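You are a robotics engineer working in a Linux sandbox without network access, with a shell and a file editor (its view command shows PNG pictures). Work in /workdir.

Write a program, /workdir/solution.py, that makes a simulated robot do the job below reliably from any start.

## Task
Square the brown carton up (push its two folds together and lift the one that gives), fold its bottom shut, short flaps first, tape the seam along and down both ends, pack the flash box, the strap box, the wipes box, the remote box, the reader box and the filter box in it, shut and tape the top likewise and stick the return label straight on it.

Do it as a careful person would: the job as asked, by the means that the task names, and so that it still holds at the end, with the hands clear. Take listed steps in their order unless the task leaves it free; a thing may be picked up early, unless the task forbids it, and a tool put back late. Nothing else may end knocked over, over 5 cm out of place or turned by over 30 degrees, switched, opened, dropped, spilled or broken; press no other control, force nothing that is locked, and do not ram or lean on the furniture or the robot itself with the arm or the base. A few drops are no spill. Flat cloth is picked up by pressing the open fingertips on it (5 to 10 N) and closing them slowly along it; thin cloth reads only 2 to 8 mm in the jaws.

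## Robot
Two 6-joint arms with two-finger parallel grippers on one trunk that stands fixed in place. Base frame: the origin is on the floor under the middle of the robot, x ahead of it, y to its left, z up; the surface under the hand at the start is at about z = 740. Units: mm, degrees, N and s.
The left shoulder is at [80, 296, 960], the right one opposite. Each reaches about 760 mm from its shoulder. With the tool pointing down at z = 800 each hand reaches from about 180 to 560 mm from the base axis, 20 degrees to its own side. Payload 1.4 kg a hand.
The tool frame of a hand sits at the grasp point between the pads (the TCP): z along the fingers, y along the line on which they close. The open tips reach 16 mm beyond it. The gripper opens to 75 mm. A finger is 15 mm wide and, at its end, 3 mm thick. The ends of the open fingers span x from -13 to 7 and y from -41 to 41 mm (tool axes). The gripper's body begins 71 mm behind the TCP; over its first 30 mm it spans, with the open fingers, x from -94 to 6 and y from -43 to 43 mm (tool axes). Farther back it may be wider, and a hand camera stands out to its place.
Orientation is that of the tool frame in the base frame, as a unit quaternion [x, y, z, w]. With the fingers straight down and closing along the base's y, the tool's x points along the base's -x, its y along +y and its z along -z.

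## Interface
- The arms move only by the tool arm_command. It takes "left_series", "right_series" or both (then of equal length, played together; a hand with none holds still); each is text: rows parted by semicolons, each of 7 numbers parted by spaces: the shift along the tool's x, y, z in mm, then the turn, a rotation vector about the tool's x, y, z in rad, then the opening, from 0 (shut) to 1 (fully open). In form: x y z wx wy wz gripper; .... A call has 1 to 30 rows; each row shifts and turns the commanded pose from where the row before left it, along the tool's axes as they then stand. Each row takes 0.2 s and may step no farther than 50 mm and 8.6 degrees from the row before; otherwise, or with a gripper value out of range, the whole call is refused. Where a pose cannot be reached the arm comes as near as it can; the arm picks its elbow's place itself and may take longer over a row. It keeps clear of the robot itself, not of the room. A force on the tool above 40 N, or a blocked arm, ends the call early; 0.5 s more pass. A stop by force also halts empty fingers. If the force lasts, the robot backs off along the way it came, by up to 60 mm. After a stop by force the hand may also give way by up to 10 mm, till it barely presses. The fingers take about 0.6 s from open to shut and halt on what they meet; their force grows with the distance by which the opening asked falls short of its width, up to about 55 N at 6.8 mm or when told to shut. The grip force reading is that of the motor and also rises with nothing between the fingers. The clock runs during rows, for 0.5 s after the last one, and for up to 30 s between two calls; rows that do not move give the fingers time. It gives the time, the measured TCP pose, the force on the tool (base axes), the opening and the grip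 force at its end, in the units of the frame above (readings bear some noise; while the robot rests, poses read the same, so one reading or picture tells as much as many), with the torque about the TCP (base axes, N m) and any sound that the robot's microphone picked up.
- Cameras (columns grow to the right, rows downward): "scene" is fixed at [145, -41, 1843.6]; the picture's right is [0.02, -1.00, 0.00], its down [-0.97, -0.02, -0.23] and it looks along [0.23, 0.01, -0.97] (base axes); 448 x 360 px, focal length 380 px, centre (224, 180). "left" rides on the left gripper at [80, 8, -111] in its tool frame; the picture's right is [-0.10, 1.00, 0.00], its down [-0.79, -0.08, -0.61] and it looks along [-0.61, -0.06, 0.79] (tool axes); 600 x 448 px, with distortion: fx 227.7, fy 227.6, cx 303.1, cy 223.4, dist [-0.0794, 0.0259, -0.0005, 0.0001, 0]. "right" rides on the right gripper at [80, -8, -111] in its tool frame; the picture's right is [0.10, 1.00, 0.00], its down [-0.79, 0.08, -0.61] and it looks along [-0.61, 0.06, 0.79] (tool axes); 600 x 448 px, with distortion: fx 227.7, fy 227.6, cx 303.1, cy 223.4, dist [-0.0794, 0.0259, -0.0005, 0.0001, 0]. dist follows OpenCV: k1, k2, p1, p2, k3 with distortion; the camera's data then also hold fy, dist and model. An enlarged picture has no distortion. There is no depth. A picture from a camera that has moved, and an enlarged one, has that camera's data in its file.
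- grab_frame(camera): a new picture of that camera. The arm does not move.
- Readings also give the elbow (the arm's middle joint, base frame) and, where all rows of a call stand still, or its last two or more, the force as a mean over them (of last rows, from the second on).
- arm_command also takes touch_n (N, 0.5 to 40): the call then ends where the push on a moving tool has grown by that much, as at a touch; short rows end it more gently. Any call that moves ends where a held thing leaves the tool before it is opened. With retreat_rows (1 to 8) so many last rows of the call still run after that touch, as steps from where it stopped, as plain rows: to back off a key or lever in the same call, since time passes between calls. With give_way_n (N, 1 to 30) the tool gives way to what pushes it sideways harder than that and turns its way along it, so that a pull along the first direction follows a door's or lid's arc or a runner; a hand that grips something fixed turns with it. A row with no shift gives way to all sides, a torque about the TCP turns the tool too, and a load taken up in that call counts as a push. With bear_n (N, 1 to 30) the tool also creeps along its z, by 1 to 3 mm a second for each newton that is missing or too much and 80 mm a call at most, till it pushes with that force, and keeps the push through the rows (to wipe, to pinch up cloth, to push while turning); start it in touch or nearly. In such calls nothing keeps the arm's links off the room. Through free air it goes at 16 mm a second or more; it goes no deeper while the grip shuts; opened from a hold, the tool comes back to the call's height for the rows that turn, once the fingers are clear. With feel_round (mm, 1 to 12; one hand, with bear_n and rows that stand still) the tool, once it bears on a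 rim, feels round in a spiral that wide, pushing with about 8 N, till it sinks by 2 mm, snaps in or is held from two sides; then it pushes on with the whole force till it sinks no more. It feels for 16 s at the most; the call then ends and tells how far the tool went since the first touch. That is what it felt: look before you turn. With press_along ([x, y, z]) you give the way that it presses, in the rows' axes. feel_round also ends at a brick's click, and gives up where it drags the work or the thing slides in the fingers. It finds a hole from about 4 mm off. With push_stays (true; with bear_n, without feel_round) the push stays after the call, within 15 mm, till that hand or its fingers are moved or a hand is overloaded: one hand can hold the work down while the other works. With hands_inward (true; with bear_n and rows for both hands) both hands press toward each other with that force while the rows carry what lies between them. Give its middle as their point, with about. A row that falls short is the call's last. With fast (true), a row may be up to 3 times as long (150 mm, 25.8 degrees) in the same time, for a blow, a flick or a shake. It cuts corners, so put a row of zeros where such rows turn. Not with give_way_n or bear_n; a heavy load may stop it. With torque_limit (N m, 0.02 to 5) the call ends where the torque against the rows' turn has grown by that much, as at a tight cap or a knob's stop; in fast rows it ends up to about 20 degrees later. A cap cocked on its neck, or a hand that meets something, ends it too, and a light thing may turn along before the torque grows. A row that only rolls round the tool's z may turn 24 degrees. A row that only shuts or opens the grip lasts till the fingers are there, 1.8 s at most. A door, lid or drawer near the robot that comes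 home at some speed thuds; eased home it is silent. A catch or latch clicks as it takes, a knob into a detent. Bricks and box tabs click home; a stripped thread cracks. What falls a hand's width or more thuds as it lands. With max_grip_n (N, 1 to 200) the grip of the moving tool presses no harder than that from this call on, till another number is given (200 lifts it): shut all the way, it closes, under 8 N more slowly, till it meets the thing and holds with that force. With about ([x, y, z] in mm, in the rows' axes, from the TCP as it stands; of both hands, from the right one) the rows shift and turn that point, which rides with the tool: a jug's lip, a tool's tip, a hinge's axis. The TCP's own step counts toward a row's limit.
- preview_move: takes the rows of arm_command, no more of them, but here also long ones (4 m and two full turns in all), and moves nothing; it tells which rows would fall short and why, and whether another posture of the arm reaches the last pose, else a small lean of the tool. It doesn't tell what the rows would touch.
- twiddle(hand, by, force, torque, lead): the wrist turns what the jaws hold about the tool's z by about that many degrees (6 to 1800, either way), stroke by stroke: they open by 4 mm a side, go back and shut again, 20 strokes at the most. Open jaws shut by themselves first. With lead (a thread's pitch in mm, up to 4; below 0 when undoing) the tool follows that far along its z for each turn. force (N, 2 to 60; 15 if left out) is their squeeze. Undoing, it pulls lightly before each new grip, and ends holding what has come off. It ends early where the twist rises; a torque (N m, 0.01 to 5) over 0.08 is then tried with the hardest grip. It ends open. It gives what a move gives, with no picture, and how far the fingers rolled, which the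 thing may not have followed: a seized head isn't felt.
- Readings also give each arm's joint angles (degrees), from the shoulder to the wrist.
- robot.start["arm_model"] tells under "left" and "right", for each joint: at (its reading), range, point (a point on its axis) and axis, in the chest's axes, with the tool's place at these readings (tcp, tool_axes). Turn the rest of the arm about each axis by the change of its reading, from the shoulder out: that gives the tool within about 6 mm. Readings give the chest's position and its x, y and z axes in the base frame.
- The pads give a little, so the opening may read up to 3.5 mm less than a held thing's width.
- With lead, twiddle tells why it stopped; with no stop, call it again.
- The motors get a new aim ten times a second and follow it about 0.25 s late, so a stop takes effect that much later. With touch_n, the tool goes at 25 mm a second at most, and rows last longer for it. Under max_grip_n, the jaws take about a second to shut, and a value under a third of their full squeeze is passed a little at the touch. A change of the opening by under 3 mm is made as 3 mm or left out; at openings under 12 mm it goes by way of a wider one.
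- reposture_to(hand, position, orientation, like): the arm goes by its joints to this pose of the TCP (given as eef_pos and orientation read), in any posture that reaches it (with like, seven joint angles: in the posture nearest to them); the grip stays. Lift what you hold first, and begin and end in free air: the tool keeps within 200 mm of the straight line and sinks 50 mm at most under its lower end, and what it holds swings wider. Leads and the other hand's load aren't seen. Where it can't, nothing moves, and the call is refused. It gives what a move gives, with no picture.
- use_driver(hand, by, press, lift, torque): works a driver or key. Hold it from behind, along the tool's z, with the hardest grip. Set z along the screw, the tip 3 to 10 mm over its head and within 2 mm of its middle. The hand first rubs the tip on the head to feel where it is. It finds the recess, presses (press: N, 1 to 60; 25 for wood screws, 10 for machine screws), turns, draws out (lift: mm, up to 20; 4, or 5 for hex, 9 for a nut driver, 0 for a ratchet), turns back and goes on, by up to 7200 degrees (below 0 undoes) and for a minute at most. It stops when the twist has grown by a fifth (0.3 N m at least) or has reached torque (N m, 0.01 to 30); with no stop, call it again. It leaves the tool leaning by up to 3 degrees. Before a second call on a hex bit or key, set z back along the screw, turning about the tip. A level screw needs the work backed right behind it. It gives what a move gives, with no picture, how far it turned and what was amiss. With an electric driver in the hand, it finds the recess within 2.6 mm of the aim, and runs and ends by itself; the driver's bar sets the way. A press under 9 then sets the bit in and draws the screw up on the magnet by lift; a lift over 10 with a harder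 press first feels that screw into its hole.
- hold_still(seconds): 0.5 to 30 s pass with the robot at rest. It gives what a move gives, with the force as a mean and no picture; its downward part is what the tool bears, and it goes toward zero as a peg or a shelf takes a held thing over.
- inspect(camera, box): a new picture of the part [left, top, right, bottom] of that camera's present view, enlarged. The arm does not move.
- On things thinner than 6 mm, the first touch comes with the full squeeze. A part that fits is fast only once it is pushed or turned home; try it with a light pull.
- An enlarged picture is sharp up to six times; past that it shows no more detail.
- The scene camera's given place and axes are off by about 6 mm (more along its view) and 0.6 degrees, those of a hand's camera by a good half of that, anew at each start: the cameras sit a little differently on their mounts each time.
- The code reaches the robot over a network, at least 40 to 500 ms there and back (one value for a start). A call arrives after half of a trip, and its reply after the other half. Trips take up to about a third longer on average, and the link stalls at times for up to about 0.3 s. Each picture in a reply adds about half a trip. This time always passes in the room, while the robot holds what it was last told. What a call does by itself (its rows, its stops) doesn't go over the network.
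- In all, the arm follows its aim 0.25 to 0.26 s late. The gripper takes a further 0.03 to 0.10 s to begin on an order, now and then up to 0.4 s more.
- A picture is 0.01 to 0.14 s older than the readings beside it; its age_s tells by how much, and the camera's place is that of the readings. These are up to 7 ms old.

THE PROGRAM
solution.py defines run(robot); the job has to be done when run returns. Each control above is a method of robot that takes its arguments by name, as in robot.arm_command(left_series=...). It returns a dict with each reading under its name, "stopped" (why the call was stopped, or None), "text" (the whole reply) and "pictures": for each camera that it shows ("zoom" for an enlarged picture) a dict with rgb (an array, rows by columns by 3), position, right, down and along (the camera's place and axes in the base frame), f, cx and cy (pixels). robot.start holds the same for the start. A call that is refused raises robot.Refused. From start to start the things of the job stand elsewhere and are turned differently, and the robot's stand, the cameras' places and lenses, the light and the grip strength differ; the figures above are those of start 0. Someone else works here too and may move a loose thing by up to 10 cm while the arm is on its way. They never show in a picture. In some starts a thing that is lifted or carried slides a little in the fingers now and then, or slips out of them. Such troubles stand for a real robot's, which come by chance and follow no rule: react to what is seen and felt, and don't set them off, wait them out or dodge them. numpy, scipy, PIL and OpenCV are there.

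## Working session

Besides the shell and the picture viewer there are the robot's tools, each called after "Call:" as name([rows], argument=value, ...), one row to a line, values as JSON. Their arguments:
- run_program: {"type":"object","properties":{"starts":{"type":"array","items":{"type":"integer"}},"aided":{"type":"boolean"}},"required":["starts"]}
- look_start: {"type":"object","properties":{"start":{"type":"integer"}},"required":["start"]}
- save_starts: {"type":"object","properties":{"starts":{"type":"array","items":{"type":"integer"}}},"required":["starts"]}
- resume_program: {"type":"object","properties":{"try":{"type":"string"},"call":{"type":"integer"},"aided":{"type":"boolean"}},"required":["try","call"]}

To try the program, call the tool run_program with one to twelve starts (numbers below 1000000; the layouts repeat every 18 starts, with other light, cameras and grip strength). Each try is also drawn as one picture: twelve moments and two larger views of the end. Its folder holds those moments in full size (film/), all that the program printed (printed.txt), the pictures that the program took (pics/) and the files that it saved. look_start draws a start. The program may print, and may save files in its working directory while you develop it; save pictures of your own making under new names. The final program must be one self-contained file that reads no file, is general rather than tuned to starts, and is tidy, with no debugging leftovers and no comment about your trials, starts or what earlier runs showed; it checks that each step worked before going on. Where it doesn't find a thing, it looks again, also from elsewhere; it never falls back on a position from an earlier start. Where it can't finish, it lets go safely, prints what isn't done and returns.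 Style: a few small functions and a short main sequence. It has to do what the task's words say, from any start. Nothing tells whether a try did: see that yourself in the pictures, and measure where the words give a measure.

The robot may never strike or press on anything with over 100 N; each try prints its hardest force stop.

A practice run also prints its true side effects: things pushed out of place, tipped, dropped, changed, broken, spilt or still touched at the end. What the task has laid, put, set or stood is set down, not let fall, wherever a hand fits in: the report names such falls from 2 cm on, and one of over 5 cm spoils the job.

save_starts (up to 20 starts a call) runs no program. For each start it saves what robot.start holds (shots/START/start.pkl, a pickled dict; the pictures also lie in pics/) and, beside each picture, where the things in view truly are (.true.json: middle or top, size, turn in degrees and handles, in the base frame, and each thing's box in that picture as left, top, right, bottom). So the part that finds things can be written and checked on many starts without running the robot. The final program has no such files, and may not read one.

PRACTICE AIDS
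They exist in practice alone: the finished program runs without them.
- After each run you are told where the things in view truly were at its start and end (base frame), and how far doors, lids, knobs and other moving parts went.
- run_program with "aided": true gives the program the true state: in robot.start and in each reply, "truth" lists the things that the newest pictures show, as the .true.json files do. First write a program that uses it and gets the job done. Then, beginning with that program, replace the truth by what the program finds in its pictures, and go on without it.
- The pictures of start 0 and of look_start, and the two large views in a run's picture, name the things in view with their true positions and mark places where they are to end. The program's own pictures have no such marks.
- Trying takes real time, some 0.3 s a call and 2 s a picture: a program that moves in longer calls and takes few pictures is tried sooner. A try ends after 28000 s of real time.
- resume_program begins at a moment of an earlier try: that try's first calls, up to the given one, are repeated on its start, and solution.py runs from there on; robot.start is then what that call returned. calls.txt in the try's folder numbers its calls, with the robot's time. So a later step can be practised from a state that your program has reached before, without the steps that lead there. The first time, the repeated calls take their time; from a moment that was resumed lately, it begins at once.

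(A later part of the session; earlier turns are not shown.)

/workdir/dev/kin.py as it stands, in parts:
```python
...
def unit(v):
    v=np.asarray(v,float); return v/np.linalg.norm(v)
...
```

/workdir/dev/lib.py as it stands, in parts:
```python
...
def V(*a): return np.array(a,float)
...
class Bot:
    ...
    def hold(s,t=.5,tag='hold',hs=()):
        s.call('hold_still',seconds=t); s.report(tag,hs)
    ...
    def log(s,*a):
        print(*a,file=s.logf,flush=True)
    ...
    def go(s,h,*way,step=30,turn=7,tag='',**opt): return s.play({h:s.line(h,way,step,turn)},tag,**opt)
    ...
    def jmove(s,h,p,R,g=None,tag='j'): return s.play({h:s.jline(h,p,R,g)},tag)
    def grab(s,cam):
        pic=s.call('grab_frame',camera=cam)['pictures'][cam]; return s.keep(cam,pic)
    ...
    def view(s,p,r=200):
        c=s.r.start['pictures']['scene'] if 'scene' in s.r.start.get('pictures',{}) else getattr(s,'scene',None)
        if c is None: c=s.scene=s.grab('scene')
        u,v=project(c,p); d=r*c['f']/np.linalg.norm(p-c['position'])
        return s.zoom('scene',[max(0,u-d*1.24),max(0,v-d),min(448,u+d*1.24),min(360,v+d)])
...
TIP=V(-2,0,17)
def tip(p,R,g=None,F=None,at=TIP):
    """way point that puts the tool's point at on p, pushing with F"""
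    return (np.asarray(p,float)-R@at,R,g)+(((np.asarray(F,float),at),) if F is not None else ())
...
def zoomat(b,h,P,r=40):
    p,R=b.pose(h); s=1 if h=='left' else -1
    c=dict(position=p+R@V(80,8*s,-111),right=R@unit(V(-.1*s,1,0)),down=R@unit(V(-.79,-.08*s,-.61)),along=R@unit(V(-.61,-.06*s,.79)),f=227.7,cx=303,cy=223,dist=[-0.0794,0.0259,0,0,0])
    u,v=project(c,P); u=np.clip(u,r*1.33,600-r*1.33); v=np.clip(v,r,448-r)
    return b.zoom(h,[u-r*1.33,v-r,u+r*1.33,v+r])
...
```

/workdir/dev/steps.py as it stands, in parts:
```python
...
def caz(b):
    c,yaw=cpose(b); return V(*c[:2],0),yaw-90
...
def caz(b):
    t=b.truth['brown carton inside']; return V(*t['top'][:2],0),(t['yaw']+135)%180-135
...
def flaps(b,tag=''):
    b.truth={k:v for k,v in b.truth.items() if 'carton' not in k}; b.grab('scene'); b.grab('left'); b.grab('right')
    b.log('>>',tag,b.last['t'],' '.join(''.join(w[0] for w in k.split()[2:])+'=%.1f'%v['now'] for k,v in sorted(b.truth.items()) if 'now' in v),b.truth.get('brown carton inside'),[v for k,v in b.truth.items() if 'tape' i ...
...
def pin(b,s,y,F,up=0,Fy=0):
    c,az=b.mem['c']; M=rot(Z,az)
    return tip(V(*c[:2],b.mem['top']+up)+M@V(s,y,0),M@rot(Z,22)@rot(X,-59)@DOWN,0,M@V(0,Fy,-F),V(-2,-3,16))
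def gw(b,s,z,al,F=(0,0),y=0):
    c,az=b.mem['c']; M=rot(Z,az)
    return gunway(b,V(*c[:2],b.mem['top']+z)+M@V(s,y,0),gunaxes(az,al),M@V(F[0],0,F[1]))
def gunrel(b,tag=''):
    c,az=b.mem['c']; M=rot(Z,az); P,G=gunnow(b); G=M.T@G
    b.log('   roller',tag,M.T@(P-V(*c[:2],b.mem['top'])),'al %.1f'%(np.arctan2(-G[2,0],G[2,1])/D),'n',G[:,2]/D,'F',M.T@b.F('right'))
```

Call:
resume_program(try="064_start0", call=135, aided=true)

```text
start 0: the program ran to its end; ended at 248 s after 11 calls; force stops 0; side effects: rt carton front bottom is still touched; rt gun is still touched; picture: runs/065_start0/film.png
truly, at the start (base frame, mm): brown carton middle [400.0, 5.0, 742.0], turned -90.0 degrees; flash box middle [530.0, 314.0, 764.0], turned -90.0 degrees; brown carton inside top [355.0, 5.0, 818.0], turned -90.0 degrees; strap box middle [530.0, 224.0, 760.0], turned -90.0 degrees; wipes box middle [325.0, 314.0, 758.0], turned -90.0 degrees; remote box middle [317.0, 224.0, 757.0], turned -90.0 degrees; reader box middle [420.0, 224.0, 755.0], turned -90.0 degrees; filter box middle [425.0, 314.0, 754.0], turned -90.0 degrees; return label middle [474.0, -510.0, 815.0], turned -90.0 degrees; brown carton front bottom flap middle [311.0, 5.0, 742.0], turned to 0.0 degrees (shut 90.0, open 0.0); brown carton left bottom flap middle [315.0, 40.0, 748.0], turned to 0.0 degrees (shut 90.0, open 0.0); brown carton back bottom flap middle [311.0, -145.0, 751.0], turned to 0.0 degrees (shut 90.0, open 0.0); brown carton left wall middle [400.0, 40.0, 748.0], turned to 2.0 degrees (shut 90.0, open 0.0); brown carton back wall middle [400.0, -145.0, 751.0], turned to 178.0 degrees (shut 90.0, open 0.0); loan tray middle [425.0, 270.0, 746.0], turned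 -90.0 degrees; brown carton front top flap middle [489.0, 5.0, 742.0], turned to 0.0 degrees (shut 90.0, open 0.0)
truly, at the end (base frame, mm): brown carton middle [427.0, -55.0, 866.0], turned -15.0 degrees; flash box middle [530.0, 314.0, 764.0], turned -90.0 degrees; strap box middle [530.0, 224.0, 760.0], turned -90.0 degrees; wipes box middle [325.0, 314.0, 758.0], turned -90.0 degrees; remote box middle [317.0, 224.0, 757.0], turned -90.0 degrees; reader box middle [420.0, 224.0, 755.0], turned -90.0 degrees; filter box middle [425.0, 314.0, 754.0], turned -90.0 degrees; return label middle [474.0, -510.0, 815.0], turned -90.0 degrees; brown carton left bottom flap middle [376.0, 38.0, 913.0], turned to 90.0 degrees (shut 90.0, open 0.0); brown carton front bottom flap middle [437.0, -19.0, 917.0], turned to 90.3 degrees (shut 90.0, open 0.0); brown carton back bottom flap middle [457.0, 56.0, 917.0], turned to 89.6 degrees (shut 90.0, open 0.0); red tape gun middle [445.0, 8.0, 1077.0], turned -15.0 degrees; brown carton left wall middle [339.0, 48.0, 866.0], turned to 90.0 degrees (shut 90.0, open 0.0); brown carton back wall middle [467.0, 93.0, 866.0], turned to 90.0 degrees (shut 90.0, open 0.0); brown carton right bottom flap middle [518.0, 0.0, 913.0], turned to 90.0 degrees (shut 90.0, open 0.0); brown carton left top flap middle [339.0, 48.0, 781.0], turned to 0.0 degrees (shut 90.0, open 0.0)
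truly, parts that move: brown carton front bottom flap turns from 90 (shut) to 0 (open) degrees: 0 at the start, 0 to 90.3 on the way, 90.3 at the end; brown carton left bottom flap turns from 90 (shut) to 0 (open) degrees: 0 at the start, 0 to 90 on the way, 90 at the end; brown carton back bottom flap turns from 90 (shut) to 0 (open) degrees: 0 at the start, 0 to 89.7 on the way, 89.6 at the end; brown carton left wall turns from 90 (shut) to 0 (open) degrees: 2 at the start, 2 to 90.3 on the way, 90 at the end; brown carton back wall turns from 90 (shut) to 0 (open) degrees: 178 at the start, 89.7 to 178 on the way, 90 at the end; brown carton front top flap turns from 90 (shut) to 0 (open) degrees: 0 at the start, 0 to 1.7 on the way, 1.7 at the end; brown carton right bottom flap turns from 90 (shut) to 0 (open) degrees: 90 at the start, 90 to 90 on the way, 90 at the end; brown carton left top flap turns from 90 (shut) to 0 (open) degrees: 0 at the start, 0 to 0 on the way, 0 at the end
```

```bash
cd /workdir; W=250 tools/l 30 | sed "s/{'name.*'top'//" | grep -v '^#'; tools/pm.py -s 1.3 -k scenez,left -c 2
```

```text
/workdir/runs/065_start0
resumed from /workdir/runs/064_start0/state.pk 135
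 roller [80.1 7.1 13.8] al 87.0 n [3.7 -57.2 -1.3] F [-3.4 -1.4 -3.3]
 roller [92.1 8. 16.] al 84.3 n [2.8 -57.2 -0.8] F [-2.2 -0.7 -4.1]
 roller [102.3 7.4 24.4] al 75.8 n [0.3 -57.3 -1.2] F [0.6 -0.4 -3.4]
 roller [96.6 -1.8 10.6] al 76.0 n [0.1 -57.3 0.4] F [1.4 -0.7 4.6]
 roller [64.8 0.9 10.9] al 68.0 n [-0.3 -57.3 -0.1] F [-0.1 -1.6 0.6]
 roller [34. 1.2 11.9] al 58.4 n [-0.3 -57.3 -0.1] F [0.6 0.1 2.6]
>> 246.8 bbf=89.6 bw=90.0 fbf=90.3 ftf=1.7 lbf=90.0 ltf=0.0 lw=90.0 rbf=90.0 None []
/workdir/runs/065_start0 (1252, 468) 2
```

View /workdir/pics/m.png

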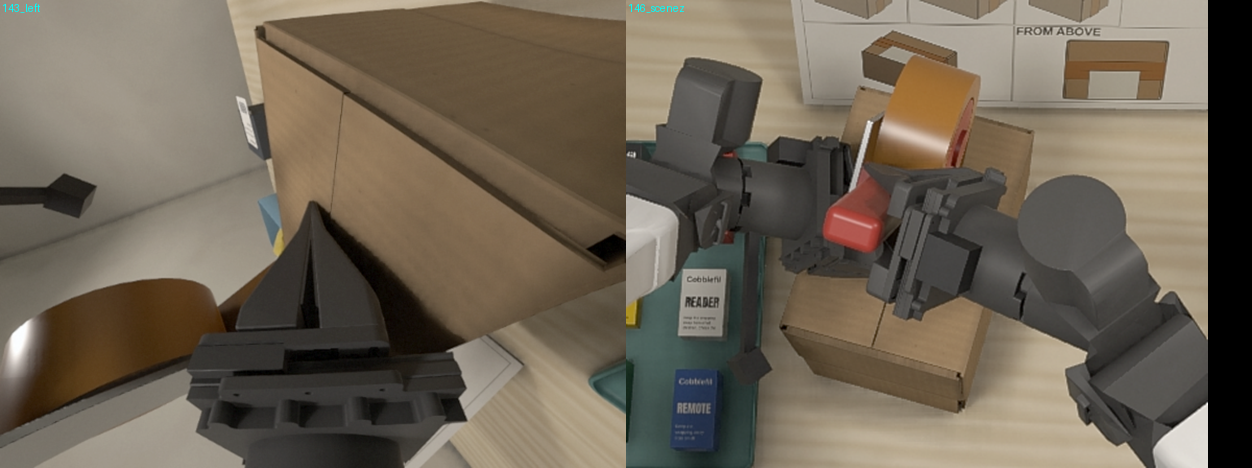

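```bash
cd /workdir/dev; cat >> steps.py <<'E'
def sidelook(b,P,C,r=70):
    """left camera near C (carton frame) sees P, the hand staying left of the seam"""
    c,az=b.mem['c']; M=rot(Z,az); o=V(*c[:2],b.mem['top']); P=o+M@V(*P); C0=o+M@V(*C); h='left'
    rng=np.random.default_rng(0); best=(9e9,None); q0=b.q(h)
    for _ in range(9000):
        q=rng.uniform(LO+8,HI-8); q[0]=rng.uniform(-30,45); q[1]=rng.uniform(0,70); q[2]=rng.uniform(30,150)
        p,R=fk(h,q); C=p+R@V(80,8,-111); v=R.T@unit(P-C)
        if min(p[2],C[2]-30)<850 or min(p[0],C[0])<230 or min((M.T@(a-o))[1] for a in(p,C,p+R@V(-90,0,-90)))<115 or v@unit(V(-.2,0,.95))<.75 or v[0]<-.45 or max(p[0],C[0])>650: continue
        k=np.linalg.norm(C-C0)
        if k<best[0]: best=(k,(p,R))
    b.log('look',best[0]); b.jmove(h,*best[1],0); b.hold(.5); return zoomat(b,h,P,r)
E
cat > exp.py <<'E'
from steps import *
def run(robot):
    b=Bot(robot); c,az=b.mem['c']=V(447,18,0),-15
    b.go('left',pin(b,-40,-14,0,3),pin(b,-40,60,0,25),pin(b,-40,170,0,70),step=12)
    b.go('right',gw(b,-40,11.5,50,(0,-6)),step=5); gunrel(b); flaps(b); b.view(c+Z*900,200)
    sidelook(b,(80,0,-10),(190,140,90))
E
python3 dry.py 65 141
```

```text
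#149 t=259.2 j l tip[ 621.7   98.4 1009.4] e[0. 0. 0.] r[0. 0. 0.] F[0. 0. 0.] w0.0 q[  2  57  64 -19  17  90]  
```

Call:
resume_program(try="065_start0", call=141, aided=true)

```text
start 0: the program ran to its end; ended at 265 s after 10 calls; force stops 0; side effects: rt gun is still touched; picture: runs/066_start0/film.png
truly, at the start (base frame, mm): brown carton middle [400.0, 5.0, 742.0], turned -90.0 degrees; flash box middle [530.0, 314.0, 764.0], turned -90.0 degrees; brown carton inside top [355.0, 5.0, 818.0], turned -90.0 degrees; strap box middle [530.0, 224.0, 760.0], turned -90.0 degrees; wipes box middle [325.0, 314.0, 758.0], turned -90.0 degrees; remote box middle [317.0, 224.0, 757.0], turned -90.0 degrees; reader box middle [420.0, 224.0, 755.0], turned -90.0 degrees; filter box middle [425.0, 314.0, 754.0], turned -90.0 degrees; return label middle [474.0, -510.0, 815.0], turned -90.0 degrees; brown carton front bottom flap middle [311.0, 5.0, 742.0], turned to 0.0 degrees (shut 90.0, open 0.0); brown carton left bottom flap middle [315.0, 40.0, 748.0], turned to 0.0 degrees (shut 90.0, open 0.0); brown carton back bottom flap middle [311.0, -145.0, 751.0], turned to 0.0 degrees (shut 90.0, open 0.0); brown carton left wall middle [400.0, 40.0, 748.0], turned to 2.0 degrees (shut 90.0, open 0.0); brown carton back wall middle [400.0, -145.0, 751.0], turned to 178.0 degrees (shut 90.0, open 0.0); loan tray middle [425.0, 270.0, 746.0], turned -90.0 degrees; brown carton front top flap middle [489.0, 5.0, 742.0], turned to 0.0 degrees (shut 90.0, open 0.0)
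truly, at the end (base frame, mm): brown carton middle [428.0, -53.0, 866.0], turned -15.0 degrees; flash box middle [530.0, 314.0, 764.0], turned -90.0 degrees; brown carton inside top [448.0, 21.0, 911.0], turned -15.0 degrees; strap box middle [530.0, 224.0, 760.0], turned -90.0 degrees; wipes box middle [325.0, 314.0, 758.0], turned -90.0 degrees; remote box middle [317.0, 224.0, 757.0], turned -90.0 degrees; reader box middle [420.0, 224.0, 755.0], turned -90.0 degrees; filter box middle [425.0, 314.0, 754.0], turned -90.0 degrees; return label middle [474.0, -510.0, 815.0], turned -90.0 degrees; red tape gun middle [357.0, 33.0, 1071.0], turned -13.0 degrees; brown carton right bottom flap middle [519.0, 2.0, 913.0], turned to 90.0 degrees (shut 90.0, open 0.0); brown carton left bottom flap middle [376.0, 40.0, 913.0], turned to 90.0 degrees (shut 90.0, open 0.0); brown carton back bottom flap middle [457.0, 58.0, 917.0], turned to 89.6 degrees (shut 90.0, open 0.0); brown carton right wall middle [556.0, -8.0, 866.0], turned to 90.0 degrees (shut 90.0, open 0.0); brown carton back wall middle [467.0, 95.0, 866.0], turned to 90.0 degrees (shut 90.0, open 0.0); brown carton front bottom flap middle [438.0, -16.0, 917.0], turned to 90.3 degrees (shut 90.0, open 0.0)
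truly, parts that move: brown carton front bottom flap turns from 90 (shut) to 0 (open) degrees: 0 at the start, 0 to 90.3 on the way, 90.3 at the end; brown carton left bottom flap turns from 90 (shut) to 0 (open) degrees: 0 at the start, 0 to 90 on the way, 90 at the end; brown carton back bottom flap turns from 90 (shut) to 0 (open) degrees: 0 at the start, 0 to 89.7 on the way, 89.6 at the end; brown carton left wall turns from 90 (shut) to 0 (open) degrees: 2 at the start, 2 to 90.1 on the way, 90 at the end; brown carton back wall turns from 90 (shut) to 0 (open) degrees: 178 at the start, 89.9 to 178 on the way, 90 at the end; brown carton front top flap turns from 90 (shut) to 0 (open) degrees: 0 at the start, 0 to 0 on the way, 0 at the end; brown carton right bottom flap turns from 90 (shut) to 0 (open) degrees: 90 at the start, 90 to 90 on the way, 90 at the end; brown carton left top flap turns from 90 (shut) to 0 (open) degrees: 0 at the start, 0 to 0 on the way, 0 at the end
```

```bash
cd /workdir; W=250 tools/l 30 | sed "s/{'name.*'top'//" | grep -v '^#'; tools/pm.py -s 1.3 -k scenez,leftz -c 2
```

```text
/workdir/runs/066_start0
resumed from /workdir/runs/065_start0/state.pk 141
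 roller [-36.7 0.1 13.4] al 50.3 n [-0.5 -57.3 -0.2] F [-0.6 0. 3.2]
>> 256.6 bbf=89.6 bw=90.0 fbf=90.3 lbf=90.0 lw=90.0 rbf=90.0 : [448.0, 21.0, 911.0], 'size': [208.0, 138.0], 'yaw': -15.0} []
look 185.1060927371756
/workdir/runs/066_start0 (1256, 468) 2
```

View /workdir/pics/m.png

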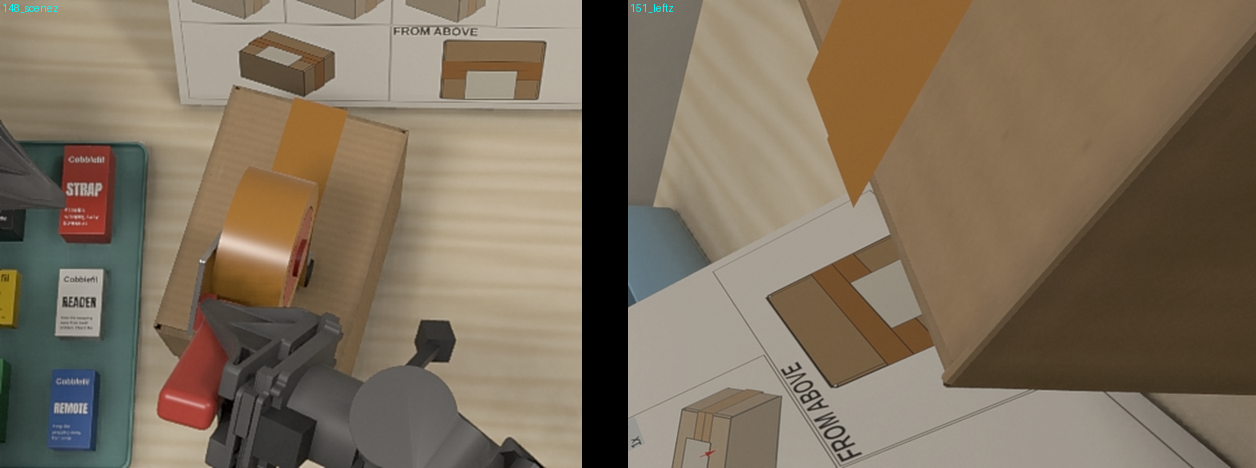

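```bash
cd /workdir/dev; cat > exp.py <<'E'
from steps import *
def run(robot):
    b=Bot(robot); c,az=b.mem['c']=V(448,21,0),-15
    b.jmove('left',*pin(b,20,130,0,60)[:3]); b.go('left',pin(b,20,48,0,12),pin(b,20,48,0,2),pin(b,20,48,12),step=10)
    for w in((-95,11.5,45,(0,-5)),(-113,11,42,(0,-3)),(-121,3,40,(1,-1)),(-121.5,-15,40,(2.5,0)),(-121.5,-55,40,(4,0))):
        b.go('right',gw(b,*w),step=5); gunrel(b)
    flaps(b); b.view(c+Z*900,200)
    for al in(48,56,64):
        b.go('right',gw(b,-121.5,-55,al,(4,0)),step=5,turn=3); gunrel(b)
    b.grab('left')
    b.go('right',gw(b,-135,-60,64),gw(b,-170,-70,60),step=5); gunrel(b); flaps(b); b.view(c+Z*900,200)
E
python3 dry.py 66 149
```

```text
#166 t=283.5  r tip[ 231.5  108.9 1073. ] e[ 4.5  8.9 44.1] r[ 7.7 -3.6 -0.1] F[0. 0. 0.] w0.0 q[ 71 -16 142 -32  93 -26]  
```

Call:
resume_program(try="066_start0", call=149, aided=true)

```text
start 0: the program ran to its end; ended at 294 s after 21 calls; force stops 0; side effects: rt carton back bottom is still touched; rt gun is still touched; picture: runs/067_start0/film.png
truly, at the start (base frame, mm): brown carton middle [400.0, 5.0, 742.0], turned -90.0 degrees; flash box middle [530.0, 314.0, 764.0], turned -90.0 degrees; brown carton inside top [355.0, 5.0, 818.0], turned -90.0 degrees; strap box middle [530.0, 224.0, 760.0], turned -90.0 degrees; wipes box middle [325.0, 314.0, 758.0], turned -90.0 degrees; remote box middle [317.0, 224.0, 757.0], turned -90.0 degrees; reader box middle [420.0, 224.0, 755.0], turned -90.0 degrees; filter box middle [425.0, 314.0, 754.0], turned -90.0 degrees; return label middle [474.0, -510.0, 815.0], turned -90.0 degrees; brown carton front bottom flap middle [311.0, 5.0, 742.0], turned to 0.0 degrees (shut 90.0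, open 0.0); brown carton left bottom flap middle [315.0, 40.0, 748.0], turned to 0.0 degrees (shut 90.0, open 0.0); brown carton back bottom flap middle [311.0, -145.0, 751.0], turned to 0.0 degrees (shut 90.0, open 0.0); brown carton left wall middle [400.0, 40.0, 748.0], turned to 2.0 degrees (shut 90.0, open 0.0); brown carton back wall middle [400.0, -145.0, 751.0], turned to 178.0 degrees (shut 90.0, open 0.0); loan tray middle [425.0, 270.0, 746.0], turned -90.0 degrees; brown carton front top flap middle [489.0, 5.0, 742.0], turned to 0.0 degrees (shut 90.0, open 0.0)
truly, at the end (base frame, mm): brown carton middle [428.0, -54.0, 866.0], turned -15.0 degrees; flash box middle [530.0, 314.0, 764.0], turned -90.0 degrees; brown carton inside top [448.0, 20.0, 911.0], turned -15.0 degrees; strap box middle [530.0, 224.0, 760.0], turned -90.0 degrees; wipes box middle [325.0, 314.0, 758.0], turned -90.0 degrees; remote box middle [317.0, 224.0, 757.0], turned -90.0 degrees; reader box middle [420.0, 224.0, 755.0], turned -90.0 degrees; filter box middle [425.0, 314.0, 754.0], turned -90.0 degrees; return label middle [474.0, -510.0, 815.0], turned -90.0 degrees; brown carton back bottom flap middle [458.0, 58.0, 917.0], turned to 89.8 degrees (shut 90.0, open 0.0); brown carton back wall middle [467.0, 95.0, 866.0], turned to 90.0 degrees (shut 90.0, open 0.0); red tape gun middle [254.0, 66.0, 997.0], turned -11.0 degrees; brown carton right bottom flap middle [519.0, 1.0, 913.0], turned to 89.8 degrees (shut 90.0, open 0.0); brown carton front bottom flap middle [438.0, -17.0, 917.0], turned to 90.1 degrees (shut 90.0, open 0.0); brown carton left bottom flap middle [377.0, 40.0, 913.0], turned to 89.8 degrees (shut 90.0, open 0.0); brown carton right wall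 middle [556.0, -8.0, 866.0], turned to 90.0 degrees (shut 90.0, open 0.0)
truly, parts that move: brown carton front bottom flap turns from 90 (shut) to 0 (open) degrees: 0 at the start, 0 to 90.3 on the way, 90.1 at the end; brown carton left bottom flap turns from 90 (shut) to 0 (open) degrees: 0 at the start, 0 to 90 on the way, 89.8 at the end; brown carton back bottom flap turns from 90 (shut) to 0 (open) degrees: 0 at the start, 0 to 89.8 on the way, 89.8 at the end; brown carton left wall turns from 90 (shut) to 0 (open) degrees: 2 at the start, 2 to 90 on the way, 90 at the end; brown carton back wall turns from 90 (shut) to 0 (open) degrees: 178 at the start, 90 to 178 on the way, 90 at the end; brown carton front top flap turns from 90 (shut) to 0 (open) degrees: 0 at the start, 0 to 1.7 on the way, 0.3 at the end; brown carton left top flap turns from 90 (shut) to 0 (open) degrees: 0 at the start, 0 to 0 on the way, 0 at the end; brown carton right bottom flap turns from 90 (shut) to 0 (open) degrees: 89.9 at the start, 89.8 to 89.9 on the way, 89.8 at the end
```

```bash
cd /workdir; W=250 tools/l 40 | sed "s/{'name.*'top'//" | sed 's/tip.*q\[[^]]*\]//' | grep -v '^#[0-9]* t=[0-9.]* [lr] *$'; tools/pm.py -s 1.1 -k scenez,left -c 3
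```

```text
/workdir/runs/067_start0
resumed from /workdir/runs/066_start0/state.pk 149
#150 t=267.8 j l  
#152 t=275.1 r  {'heard': 'rip'}
 roller [-91.7 3. 14.6] al 45.6 n [-0.3 -57.3 -0.6] F [1.5 -0.2 0.8]
#153 t=277.0 r  {'heard': 'rip'}
 roller [-122.6 4. 5.4] al 44.4 n [0.7 -57.3 -0.4] F [-1.2 0.1 -2.8]
 roller [-124.5 -2. -5.1] al 41.8 n [-0.2 -57.3 0.5] F [-0.8 0.2 -4.4]
 roller [-121.5 3.6 -10.9] al 41.0 n [-0.4 -57.3 -1.2] F [-1. -1.1 -4.5]
 roller [-120.4 5.2 -48.8] al 40.7 n [-0.6 -57.3 -1.8] F [-3.9 -0.5 -3.1]
>> 282.4 bbf=89.7 bw=90.0 fbf=90.2 lbf=89.9 lw=90.0 rbf=89.9 : [448.0, 21.0, 911.0], 'size': [208.0, 138.0], 'yaw': -15.0} []
#162 t=285.8 r  {'heard': 'snap'}
 roller [-119.9 3. -53.] al 48.1 n [-0.6 -57.3 -1.1] F [-5.8 -0.5 -4.4]
 roller [-122.8 6.8 -50.2] al 56.1 n [0.1 -57.3 -1.3] F [-5.4 -0.9 -3.4]
 roller [-125.6 13.6 -42.8] al 64.0 n [0.9 -57.2 -2.6] F [-6.1 -1.1 -2.3]
 roller [-172.8 5.2 -64.7] al 61.1 n [0. -57.3 -1.] F [0. 1. -4.5]
>> 293.2 bbf=89.8 bw=90.0 fbf=90.1 lbf=89.8 rbf=89.8 rw=90.0 : [448.0, 20.0, 911.0], 'size': [208.0, 138.0], 'yaw': -15.0} []
/workdir/runs/067_start0 (1590, 792) 5
```

View /workdir/pics/m.png

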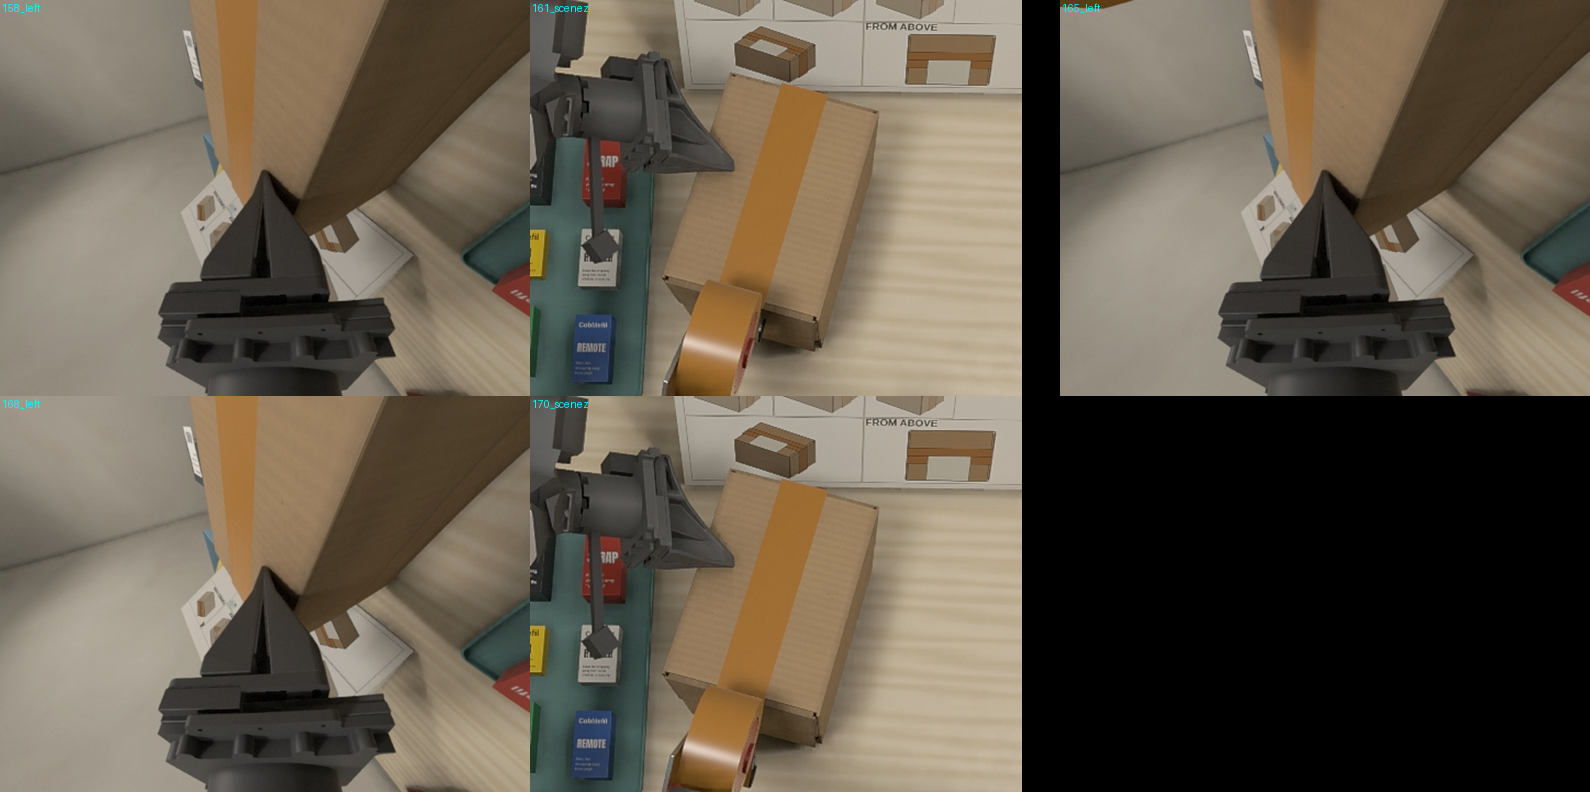

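```bash
cd /workdir/dev; for r in 064 065 066 067; do echo $r; grep -h '^#.* r tip' ../runs/${r}_start0/log.txt | sed 's/tip.*q\[[^]]*\]//' | tr '\n' ' '; echo; done
cat >> steps.py <<'E'
def endlooks(b):
    c,az=b.mem['c']; M=rot(Z,az); o=V(*c[:2],b.mem['top']); b.view(o,170)
    P=o+M@V(110,0,-25); h='left'; rng=np.random.default_rng(0); best=(9e9,None)
    for _ in range(14000):
        q=rng.uniform(LO+8,HI-8); q[0]=rng.uniform(-10,45); q[1]=rng.uniform(30,90); q[2]=rng.uniform(25,100)
        p,R=fk(h,q); C=p+R@V(80,8,-111); v=R.T@unit(P-C); pts=np.array([p+R@TIP,C,p+R@V(-90,0,-90)]); loc=(pts-o)@M
        if pts[:,2].min()<850 or ((loc[:,1]<115)&(loc[:,2]<40)).any() or v@unit(V(-.4,0,.9))<.75 or v[0]<-.85 or (v[0]>-.65 and abs(v[1])<.45) or (pts[:,0]>590+(pts[:,2]-740)*.45).any(): continue
        k=-unit(C-P)@M[:,0]
        if k<best[0]: best=(k,(p,R))
    b.log('look',best[0]); b.jmove(h,*best[1],0); b.hold(.5); return zoomat(b,h,P,70)
E
cat > exp.py <<'E'
from steps import *
def run(robot):
    b=Bot(robot); c,az=b.mem['c']
    b.go('left',pin(b,20,48,0,12),pin(b,20,130,0,60),step=10)
    b.go('right',gw(b,-170,60,55,y=-40),gw(b,-60,90,55,y=-200),step=15)
    endlooks(b)
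E
python3 dry.py 67 166
```

```text
064
#119 t=217.2 j r    #120 t=221.1 j r    #122 t=224.2  r    #129 t=229.0  r    #135 t=233.3  r    #139 t=240.5  r    
065
#136 t=235.3  r    #137 t=236.8  r    #138 t=239.0  r    #139 t=240.3  r   {'heard': 'rip'} #140 t=243.4  r   {'heard': 'rip'} #141 t=246.8  r   {'heard': 'rip, rip'} 
066
#143 t=256.6  r   {'heard': 'rip, rip, rip'} 
067
#152 t=275.1  r   {'heard': 'rip'} #153 t=277.0  r   {'heard': 'rip'} #154 t=278.6  r    #155 t=280.1  r    #156 t=282.4  r    #162 t=285.8  r   {'heard': 'snap'} #163 t=287.7  r    #164 t=289.6  r    #166 t=293.2  r    
#171 t=304.4 j l tip[667.8  33.5 966.9] e[0. 0. 0.] r[-0. -0.  0.] F[0. 0. 0.] w0.0 q[ 16  48  63  13  47 -71]  
```

Call:
resume_program(try="067_start0", call=166, aided=true)

```text
start 0: the program ran to its end; ended at 310 s after 7 calls; force stops 0; side effects: rt gun is still touched; picture: runs/068_start0/film.png
truly, at the start (base frame, mm): brown carton middle [400.0, 5.0, 742.0], turned -90.0 degrees; flash box middle [530.0, 314.0, 764.0], turned -90.0 degrees; brown carton inside top [355.0, 5.0, 818.0], turned -90.0 degrees; strap box middle [530.0, 224.0, 760.0], turned -90.0 degrees; wipes box middle [325.0, 314.0, 758.0], turned -90.0 degrees; remote box middle [317.0, 224.0, 757.0], turned -90.0 degrees; reader box middle [420.0, 224.0, 755.0], turned -90.0 degrees; filter box middle [425.0, 314.0, 754.0], turned -90.0 degrees; return label middle [474.0, -510.0, 815.0], turned -90.0 degrees; brown carton front bottom flap middle [311.0, 5.0, 742.0], turned to 0.0 degrees (shut 90.0, open 0.0); brown carton left bottom flap middle [315.0, 40.0, 748.0], turned to 0.0 degrees (shut 90.0, open 0.0); brown carton back bottom flap middle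 [311.0, -145.0, 751.0], turned to 0.0 degrees (shut 90.0, open 0.0); brown carton left wall middle [400.0, 40.0, 748.0], turned to 2.0 degrees (shut 90.0, open 0.0); brown carton back wall middle [400.0, -145.0, 751.0], turned to 178.0 degrees (shut 90.0, open 0.0); loan tray middle [425.0, 270.0, 746.0], turned -90.0 degrees; brown carton front top flap middle [489.0, 5.0, 742.0], turned to 0.0 degrees (shut 90.0, open 0.0)
truly, at the end (base frame, mm): brown carton middle [428.0, -54.0, 866.0], turned -15.0 degrees; flash box middle [530.0, 314.0, 764.0], turned -90.0 degrees; brown carton inside top [448.0, 20.0, 911.0], turned -15.0 degrees; strap box middle [530.0, 224.0, 760.0], turned -90.0 degrees; wipes box middle [325.0, 314.0, 758.0], turned -90.0 degrees; remote box middle [317.0, 224.0, 757.0], turned -90.0 degrees; reader box middle [420.0, 224.0, 755.0], turned -90.0 degrees; filter box middle [425.0, 314.0, 754.0], turned -90.0 degrees; return label middle [474.0, -510.0, 815.0], turned -90.0 degrees; red tape gun middle [291.0, -150.0, 1143.0], turned -13.0 degrees; brown carton right bottom flap middle [519.0, 1.0, 913.0], turned to 89.8 degrees (shut 90.0, open 0.0); brown carton right wall middle [556.0, -8.0, 866.0], turned to 90.0 degrees (shut 90.0, open 0.0); carton leaflet middle [730.0, -70.0, 873.0], turned -90.0 degrees; brown carton back bottom flap middle [457.0, 58.0, 917.0], turned to 89.8 degrees (shut 90.0, open 0.0); brown carton back wall middle [467.0, 95.0, 866.0], turned to 90.0 degrees (shut 90.0, open 0.0); brown carton right top flap middle [556.0, -8.0, 782.0], turned to -0.0 degrees (shut 90.0, open 0.0)
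truly, parts that move: brown carton front bottom flap turns from 90 (shut) to 0 (open) degrees: 0 at the start, 0 to 90.3 on the way, 90.1 at the end; brown carton left bottom flap turns from 90 (shut) to 0 (open) degrees: 0 at the start, 0 to 90 on the way, 89.8 at the end; brown carton back bottom flap turns from 90 (shut) to 0 (open) degrees: 0 at the start, 0 to 89.8 on the way, 89.8 at the end; brown carton left wall turns from 90 (shut) to 0 (open) degrees: 2 at the start, 2 to 90 on the way, 90 at the end; brown carton back wall turns from 90 (shut) to 0 (open) degrees: 178 at the start, 90 to 178 on the way, 90 at the end; brown carton front top flap turns from 90 (shut) to 0 (open) degrees: 0 at the start, 0 to 0 on the way, 0 at the end; brown carton right bottom flap turns from 90 (shut) to 0 (open) degrees: 90 at the start, 89.8 to 90 on the way, 89.8 at the end; brown carton back top flap turns from 90 (shut) to 0 (open) degrees: 1.3 at the start, 0.9 to 1.3 on the way, 0.9 at the end
```

```bash
cd /workdir; W=200 tools/l 5; tools/pm.py -s 1.4 -k scenez,leftz -c 3
```

```text
/workdir/runs/068_start0
resumed from /workdir/runs/067_start0/state.pk 166
#167 t=296.9 l tip[499.5 140.2 974.8] e[-1.4 -1.9 -0.6] r[0.4 -0.2 -0.] F[-2.7 -1.3 -0.6] w0.0 q[0 41 67 60 32 17] 
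#168 t=302.3 r tip[266.1 -116.1 1177.7] e[-0.4 1.7 -2.4] r[0.2 1. 0.3] F[-1.7 1.1 -4.2] w21.8 q[14 -47 122 34 39 -46] 
look -0.2523662461956838
#171 t=308.6 j l tip[667.3 34.1 971.9] e[-0.5 0.6 4.9] r[-0.2 -0.3 0.1] F[2.7 -0.5 -0.3] w0.0 q[16 47 63 12 47 -71] 
/workdir/runs/068_start0 (1350, 503) 2
```

View /workdir/pics/m.png

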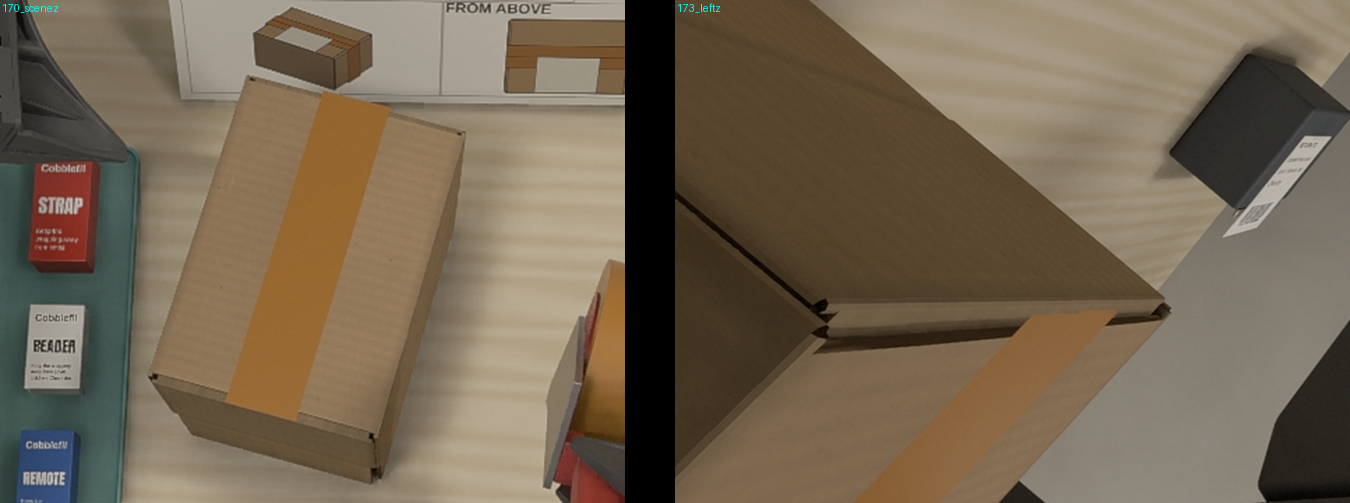

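```bash
cd /workdir/dev; cat > exp.py <<'E'
from steps import *
def run(robot):
    b=Bot(robot); c,az=b.mem['c']
    b.go('left',pin(b,20,48,26))
    for w in((-121.5,-15,38,(10,0)),(-121.5,-35,38,(10,0)),(-121.5,-60,38,(10,0))):
        b.go('right',gw(b,*w),step=5); gunrel(b)
    b.go('right',gw(b,-121.5,-60,52,(6,0)),step=5,turn=3); gunrel(b)
    b.go('right',gw(b,-135,-60,52),gw(b,-170,-70,55),step=5)
    b.go('right',gw(b,-170,60,55,y=-40),gw(b,-60,90,55,y=-200),step=15); flaps(b); b.view(c+Z*900,170)
E
cat > ../tools/s <<'E'
#!/bin/bash
W=250 /workdir/tools/l ${1:-40} | sed "s/{'name.*'top'//; s/'size.*138.0\], //" | sed 's/tip.*q\[[^]]*\]//' | grep -v '^#[0-9]* t=[0-9.]* [lrj ]*$'
E
chmod +x ../tools/s; python3 dry.py 67 155
```

```text
#162 t=292.1  r tip[ 268.3 -115.6 1212. ] e[ 1.8  2.1 30.6] r[ 1.6 -7.9  1. ] F[0. 0. 0.] w0.0 q[ 14 -48 120  29  38 -48]  
```

Call:
resume_program(try="067_start0", call=155, aided=true)

```text
start 0: the program ran to its end; ended at 299 s after 12 calls; force stops 0; side effects: rt carton back bottom is still touched; rt gun is still touched; picture: runs/069_start0/film.png
truly, at the start (base frame, mm): brown carton middle [400.0, 5.0, 742.0], turned -90.0 degrees; flash box middle [530.0, 314.0, 764.0], turned -90.0 degrees; brown carton inside top [355.0, 5.0, 818.0], turned -90.0 degrees; strap box middle [530.0, 224.0, 760.0], turned -90.0 degrees; wipes box middle [325.0, 314.0, 758.0], turned -90.0 degrees; remote box middle [317.0, 224.0, 757.0], turned -90.0 degrees; reader box middle [420.0, 224.0, 755.0], turned -90.0 degrees; filter box middle [425.0, 314.0, 754.0], turned -90.0 degrees; return label middle [474.0, -510.0, 815.0], turned -90.0 degrees; brown carton front bottom flap middle [311.0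, 5.0, 742.0], turned to 0.0 degrees (shut 90.0, open 0.0); brown carton left bottom flap middle [315.0, 40.0, 748.0], turned to 0.0 degrees (shut 90.0, open 0.0); brown carton back bottom flap middle [311.0, -145.0, 751.0], turned to 0.0 degrees (shut 90.0, open 0.0); brown carton left wall middle [400.0, 40.0, 748.0], turned to 2.0 degrees (shut 90.0, open 0.0); brown carton back wall middle [400.0, -145.0, 751.0], turned to 178.0 degrees (shut 90.0, open 0.0); loan tray middle [425.0, 270.0, 746.0], turned -90.0 degrees; brown carton front top flap middle [489.0, 5.0, 742.0], turned to 0.0 degrees (shut 90.0, open 0.0)
truly, at the end (base frame, mm): brown carton middle [428.0, -54.0, 866.0], turned -15.0 degrees; flash box middle [530.0, 314.0, 764.0], turned -90.0 degrees; brown carton inside top [448.0, 20.0, 911.0], turned -15.0 degrees; strap box middle [530.0, 224.0, 760.0], turned -90.0 degrees; wipes box middle [325.0, 314.0, 758.0], turned -90.0 degrees; remote box middle [317.0, 224.0, 757.0], turned -90.0 degrees; reader box middle [420.0, 224.0, 755.0], turned -90.0 degrees; filter box middle [425.0, 314.0, 754.0], turned -90.0 degrees; return label middle [474.0, -510.0, 815.0], turned -90.0 degrees; brown carton back bottom flap middle [458.0, 57.0, 917.0], turned to 90.2 degrees (shut 90.0, open 0.0); brown carton back wall middle [467.0, 94.0, 866.0], turned to 90.0 degrees (shut 90.0, open 0.0); red tape gun middle [290.0, -150.0, 1142.0], turned -13.0 degrees; brown carton right bottom flap middle [519.0, 1.0, 913.0], turned to 89.9 degrees (shut 90.0, open 0.0); brown carton front bottom flap middle [438.0, -17.0, 917.0], turned to 90.2 degrees (shut 90.0, open 0.0); brown carton left bottom flap middle [377.0, 39.0, 913.0], turned to 89.9 degrees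 (shut 90.0, open 0.0); brown carton right wall middle [556.0, -9.0, 866.0], turned to 90.0 degrees (shut 90.0, open 0.0)
truly, parts that move: brown carton front bottom flap turns from 90 (shut) to 0 (open) degrees: 0 at the start, 0 to 90.3 on the way, 90.2 at the end; brown carton left bottom flap turns from 90 (shut) to 0 (open) degrees: 0 at the start, 0 to 90 on the way, 89.9 at the end; brown carton back bottom flap turns from 90 (shut) to 0 (open) degrees: 0 at the start, 0 to 90.2 on the way, 90.2 at the end; brown carton left wall turns from 90 (shut) to 0 (open) degrees: 2 at the start, 2 to 90 on the way, 90 at the end; brown carton back wall turns from 90 (shut) to 0 (open) degrees: 178 at the start, 90 to 178 on the way, 90 at the end; brown carton front top flap turns from 90 (shut) to 0 (open) degrees: 0 at the start, 0 to 0 on the way, 0 at the end; brown carton right bottom flap turns from 90 (shut) to 0 (open) degrees: 90 at the start, 89.9 to 90 on the way, 89.9 at the end; brown carton back top flap turns from 90 (shut) to 0 (open) degrees: 1.3 at the start, 1.3 to 1.3 on the way, 1.3 at the end
```

```bash
cd /workdir; tools/s; tools/pm.py -s 1.4 -k scenez -c 3
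```

```text
/workdir/runs/069_start0
resumed from /workdir/runs/067_start0/state.pk 155
#157 t=283.2 r  {'heard': 'rip'}
 roller [-114.7 0.9 -8.1] al 38.6 n [-1.4 -57.3 -1.5] F [-8.2 -0.4 -2.9]
#158 t=284.7 r  {'heard': 'rip'}
 roller [-114.8 3.7 -25.1] al 38.5 n [-1.3 -57.2 -2.2] F [-8.2 -0.2 -3.5]
#159 t=286.5 r  {'heard': 'rip'}
 roller [-115.1 4.6 -49.4] al 38.3 n [-1.5 -57.2 -2.3] F [-7.2 0.2 -5.1]
#160 t=289.2 r  {'heard': 'snap'}
 roller [-117. 6.5 -51.3] al 51.1 n [-0.5 -57.3 -1.6] F [-5.9 0.8 -4.4]
>> 297.3 bbf=90.1 bw=90.0 fbf=90.2 lbf=89.9 lw=90.0 rbf=89.9 : [448.0, 20.0, 911.0], 'yaw': -15.0} []
/workdir/runs/069_start0 (625, 503) 1
```

View /workdir/pics/m.png

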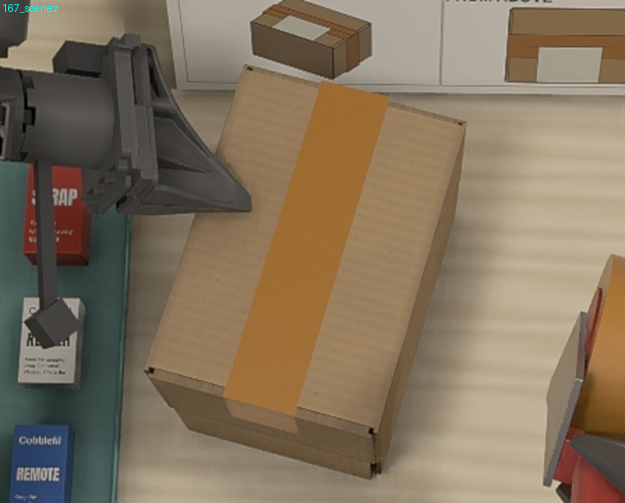

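```bash
cd /workdir/dev; cat > exp.py <<'E'
from steps import *
def run(robot):
    b=Bot(robot); c,az=b.mem['c']
    b.go('left',pin(b,-40,-14,26))
    def g(*ws):
        for w in ws: b.go('right',gw(b,*w),step=5); gunrel(b)
    g((121.5,-52,82),(121.5,-52,82,(-9,0)),(121.5,-30,82,(-9,0)),(121.5,-10,82,(-9,0)),(123,-8,82)); flaps(b); b.view(c+Z*900,170)
    b.mem['c']=c,az=caz(b)
    b.go('right',gw(b,124,16,80),gw(b,100,18,76),step=6); g((100,11.5,76,(0,-9)),(60,11.5,68,(0,-9)),(30,11.5,58,(0,-9)))
    b.go('left',pin(b,-40,-14,0,3),pin(b,-40,55,0,12),step=12); g((-40,11.5,50,(0,-9)))
    b.go('left',pin(b,-20,52,0,2),pin(b,-20,52,26),step=10)
    g((-100,11.5,42,(0,-9)),(-105,14,40))
    b.go('right',gw(b,-124,14,38),gw(b,-124,-12,38),step=6)
    g((-121.5,-14,38,(9,0)),(-121.5,-60,38,(9,0)),(-121.5,-60,52,(6,0)))
    b.go('right',gw(b,-135,-60,52),gw(b,-170,-70,55),step=5); b.go('left',pin(b,20,48,0,12),pin(b,20,130,0,60),step=10)
    b.go('right',gw(b,-170,60,55,y=-40),gw(b,-60,90,55,y=-200),step=15); flaps(b); endlooks(b)
E
python3 dry.py 64 122
```

```text
#124 t=226.2  r tip[ 577.1  -14.7 1098.8] e[ 5.2  3.6 41.9] r[ 2.3 -7.8  1.1] F[0. 0. 0.] w0.0 q[ 16  24  83  -3  39 -22]  Traceback (most recent call last):
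  File "/workdir/dev/dry.py", line 31, in <module>
    try: exp.run(Fake())
         ~~~~~~~^^^^^^^^
  File "/workdir/dev/exp.py", line 7, in run
    g((121.5,-52,82),(121.5,-52,82,(-9,0)),(121.5,-30,82,(-9,0)),(121.5,-10,82,(-9,0)),(123,-8,82)); flaps(b); b.view(c+Z*900,170)
    ~^^^^^^^^^^^^^^^^^^^^^^^^^^^^^^^^^^^^^^^^^^^^^^^^^^^^^^^^^^^^^^^^^^^^^^^^^^^^^^^^^^^^^^^^^^^^^^
  File "/workdir/dev/exp.py", line 6, in g
    for w in ws: b.go('right',gw(b,*w),step=5); gunrel(b)
                 ~~~~^^^^^^^^^^^^^^^^^^^^^^^^^
  File "/workdir/dev/lib.py", line 112, in go
    def go(s,h,*way,step=30,turn=7,tag='',**opt): return s.play({h:s.line(h,way,step,turn)},tag,**opt)
                                                         ~~~~~~^^^^^^^^^^^^^^^^^^^^^^^^^^^^^^^^^^^^^^^
  File "/workdir/dev/lib.py", line 87, in play
    r=s.call('arm_command',**k,**opt)
  File "/workdir/dev/lib.py", line 46, in call
    r=getattr(s.r,name)(**k); s.n+=1
  File "/workdir/dev/dry.py", line 22, in arm_command
    assert np.linalg.norm(v[:3])<=50 and np.linalg.norm(v[3:6])<=8.6*D,('LONG ROW',h,v)
           ^^^^^^^^^^^^^^^^^^^^^^^^^^^^^^^^^^^^^^^^^^^^^^^^^^^^^^^^^^^
AssertionError: ('LONG ROW', 'right', array([10.9, 28.1,  4. , -0.1,  0. ,  0.1,  0. ]))
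```

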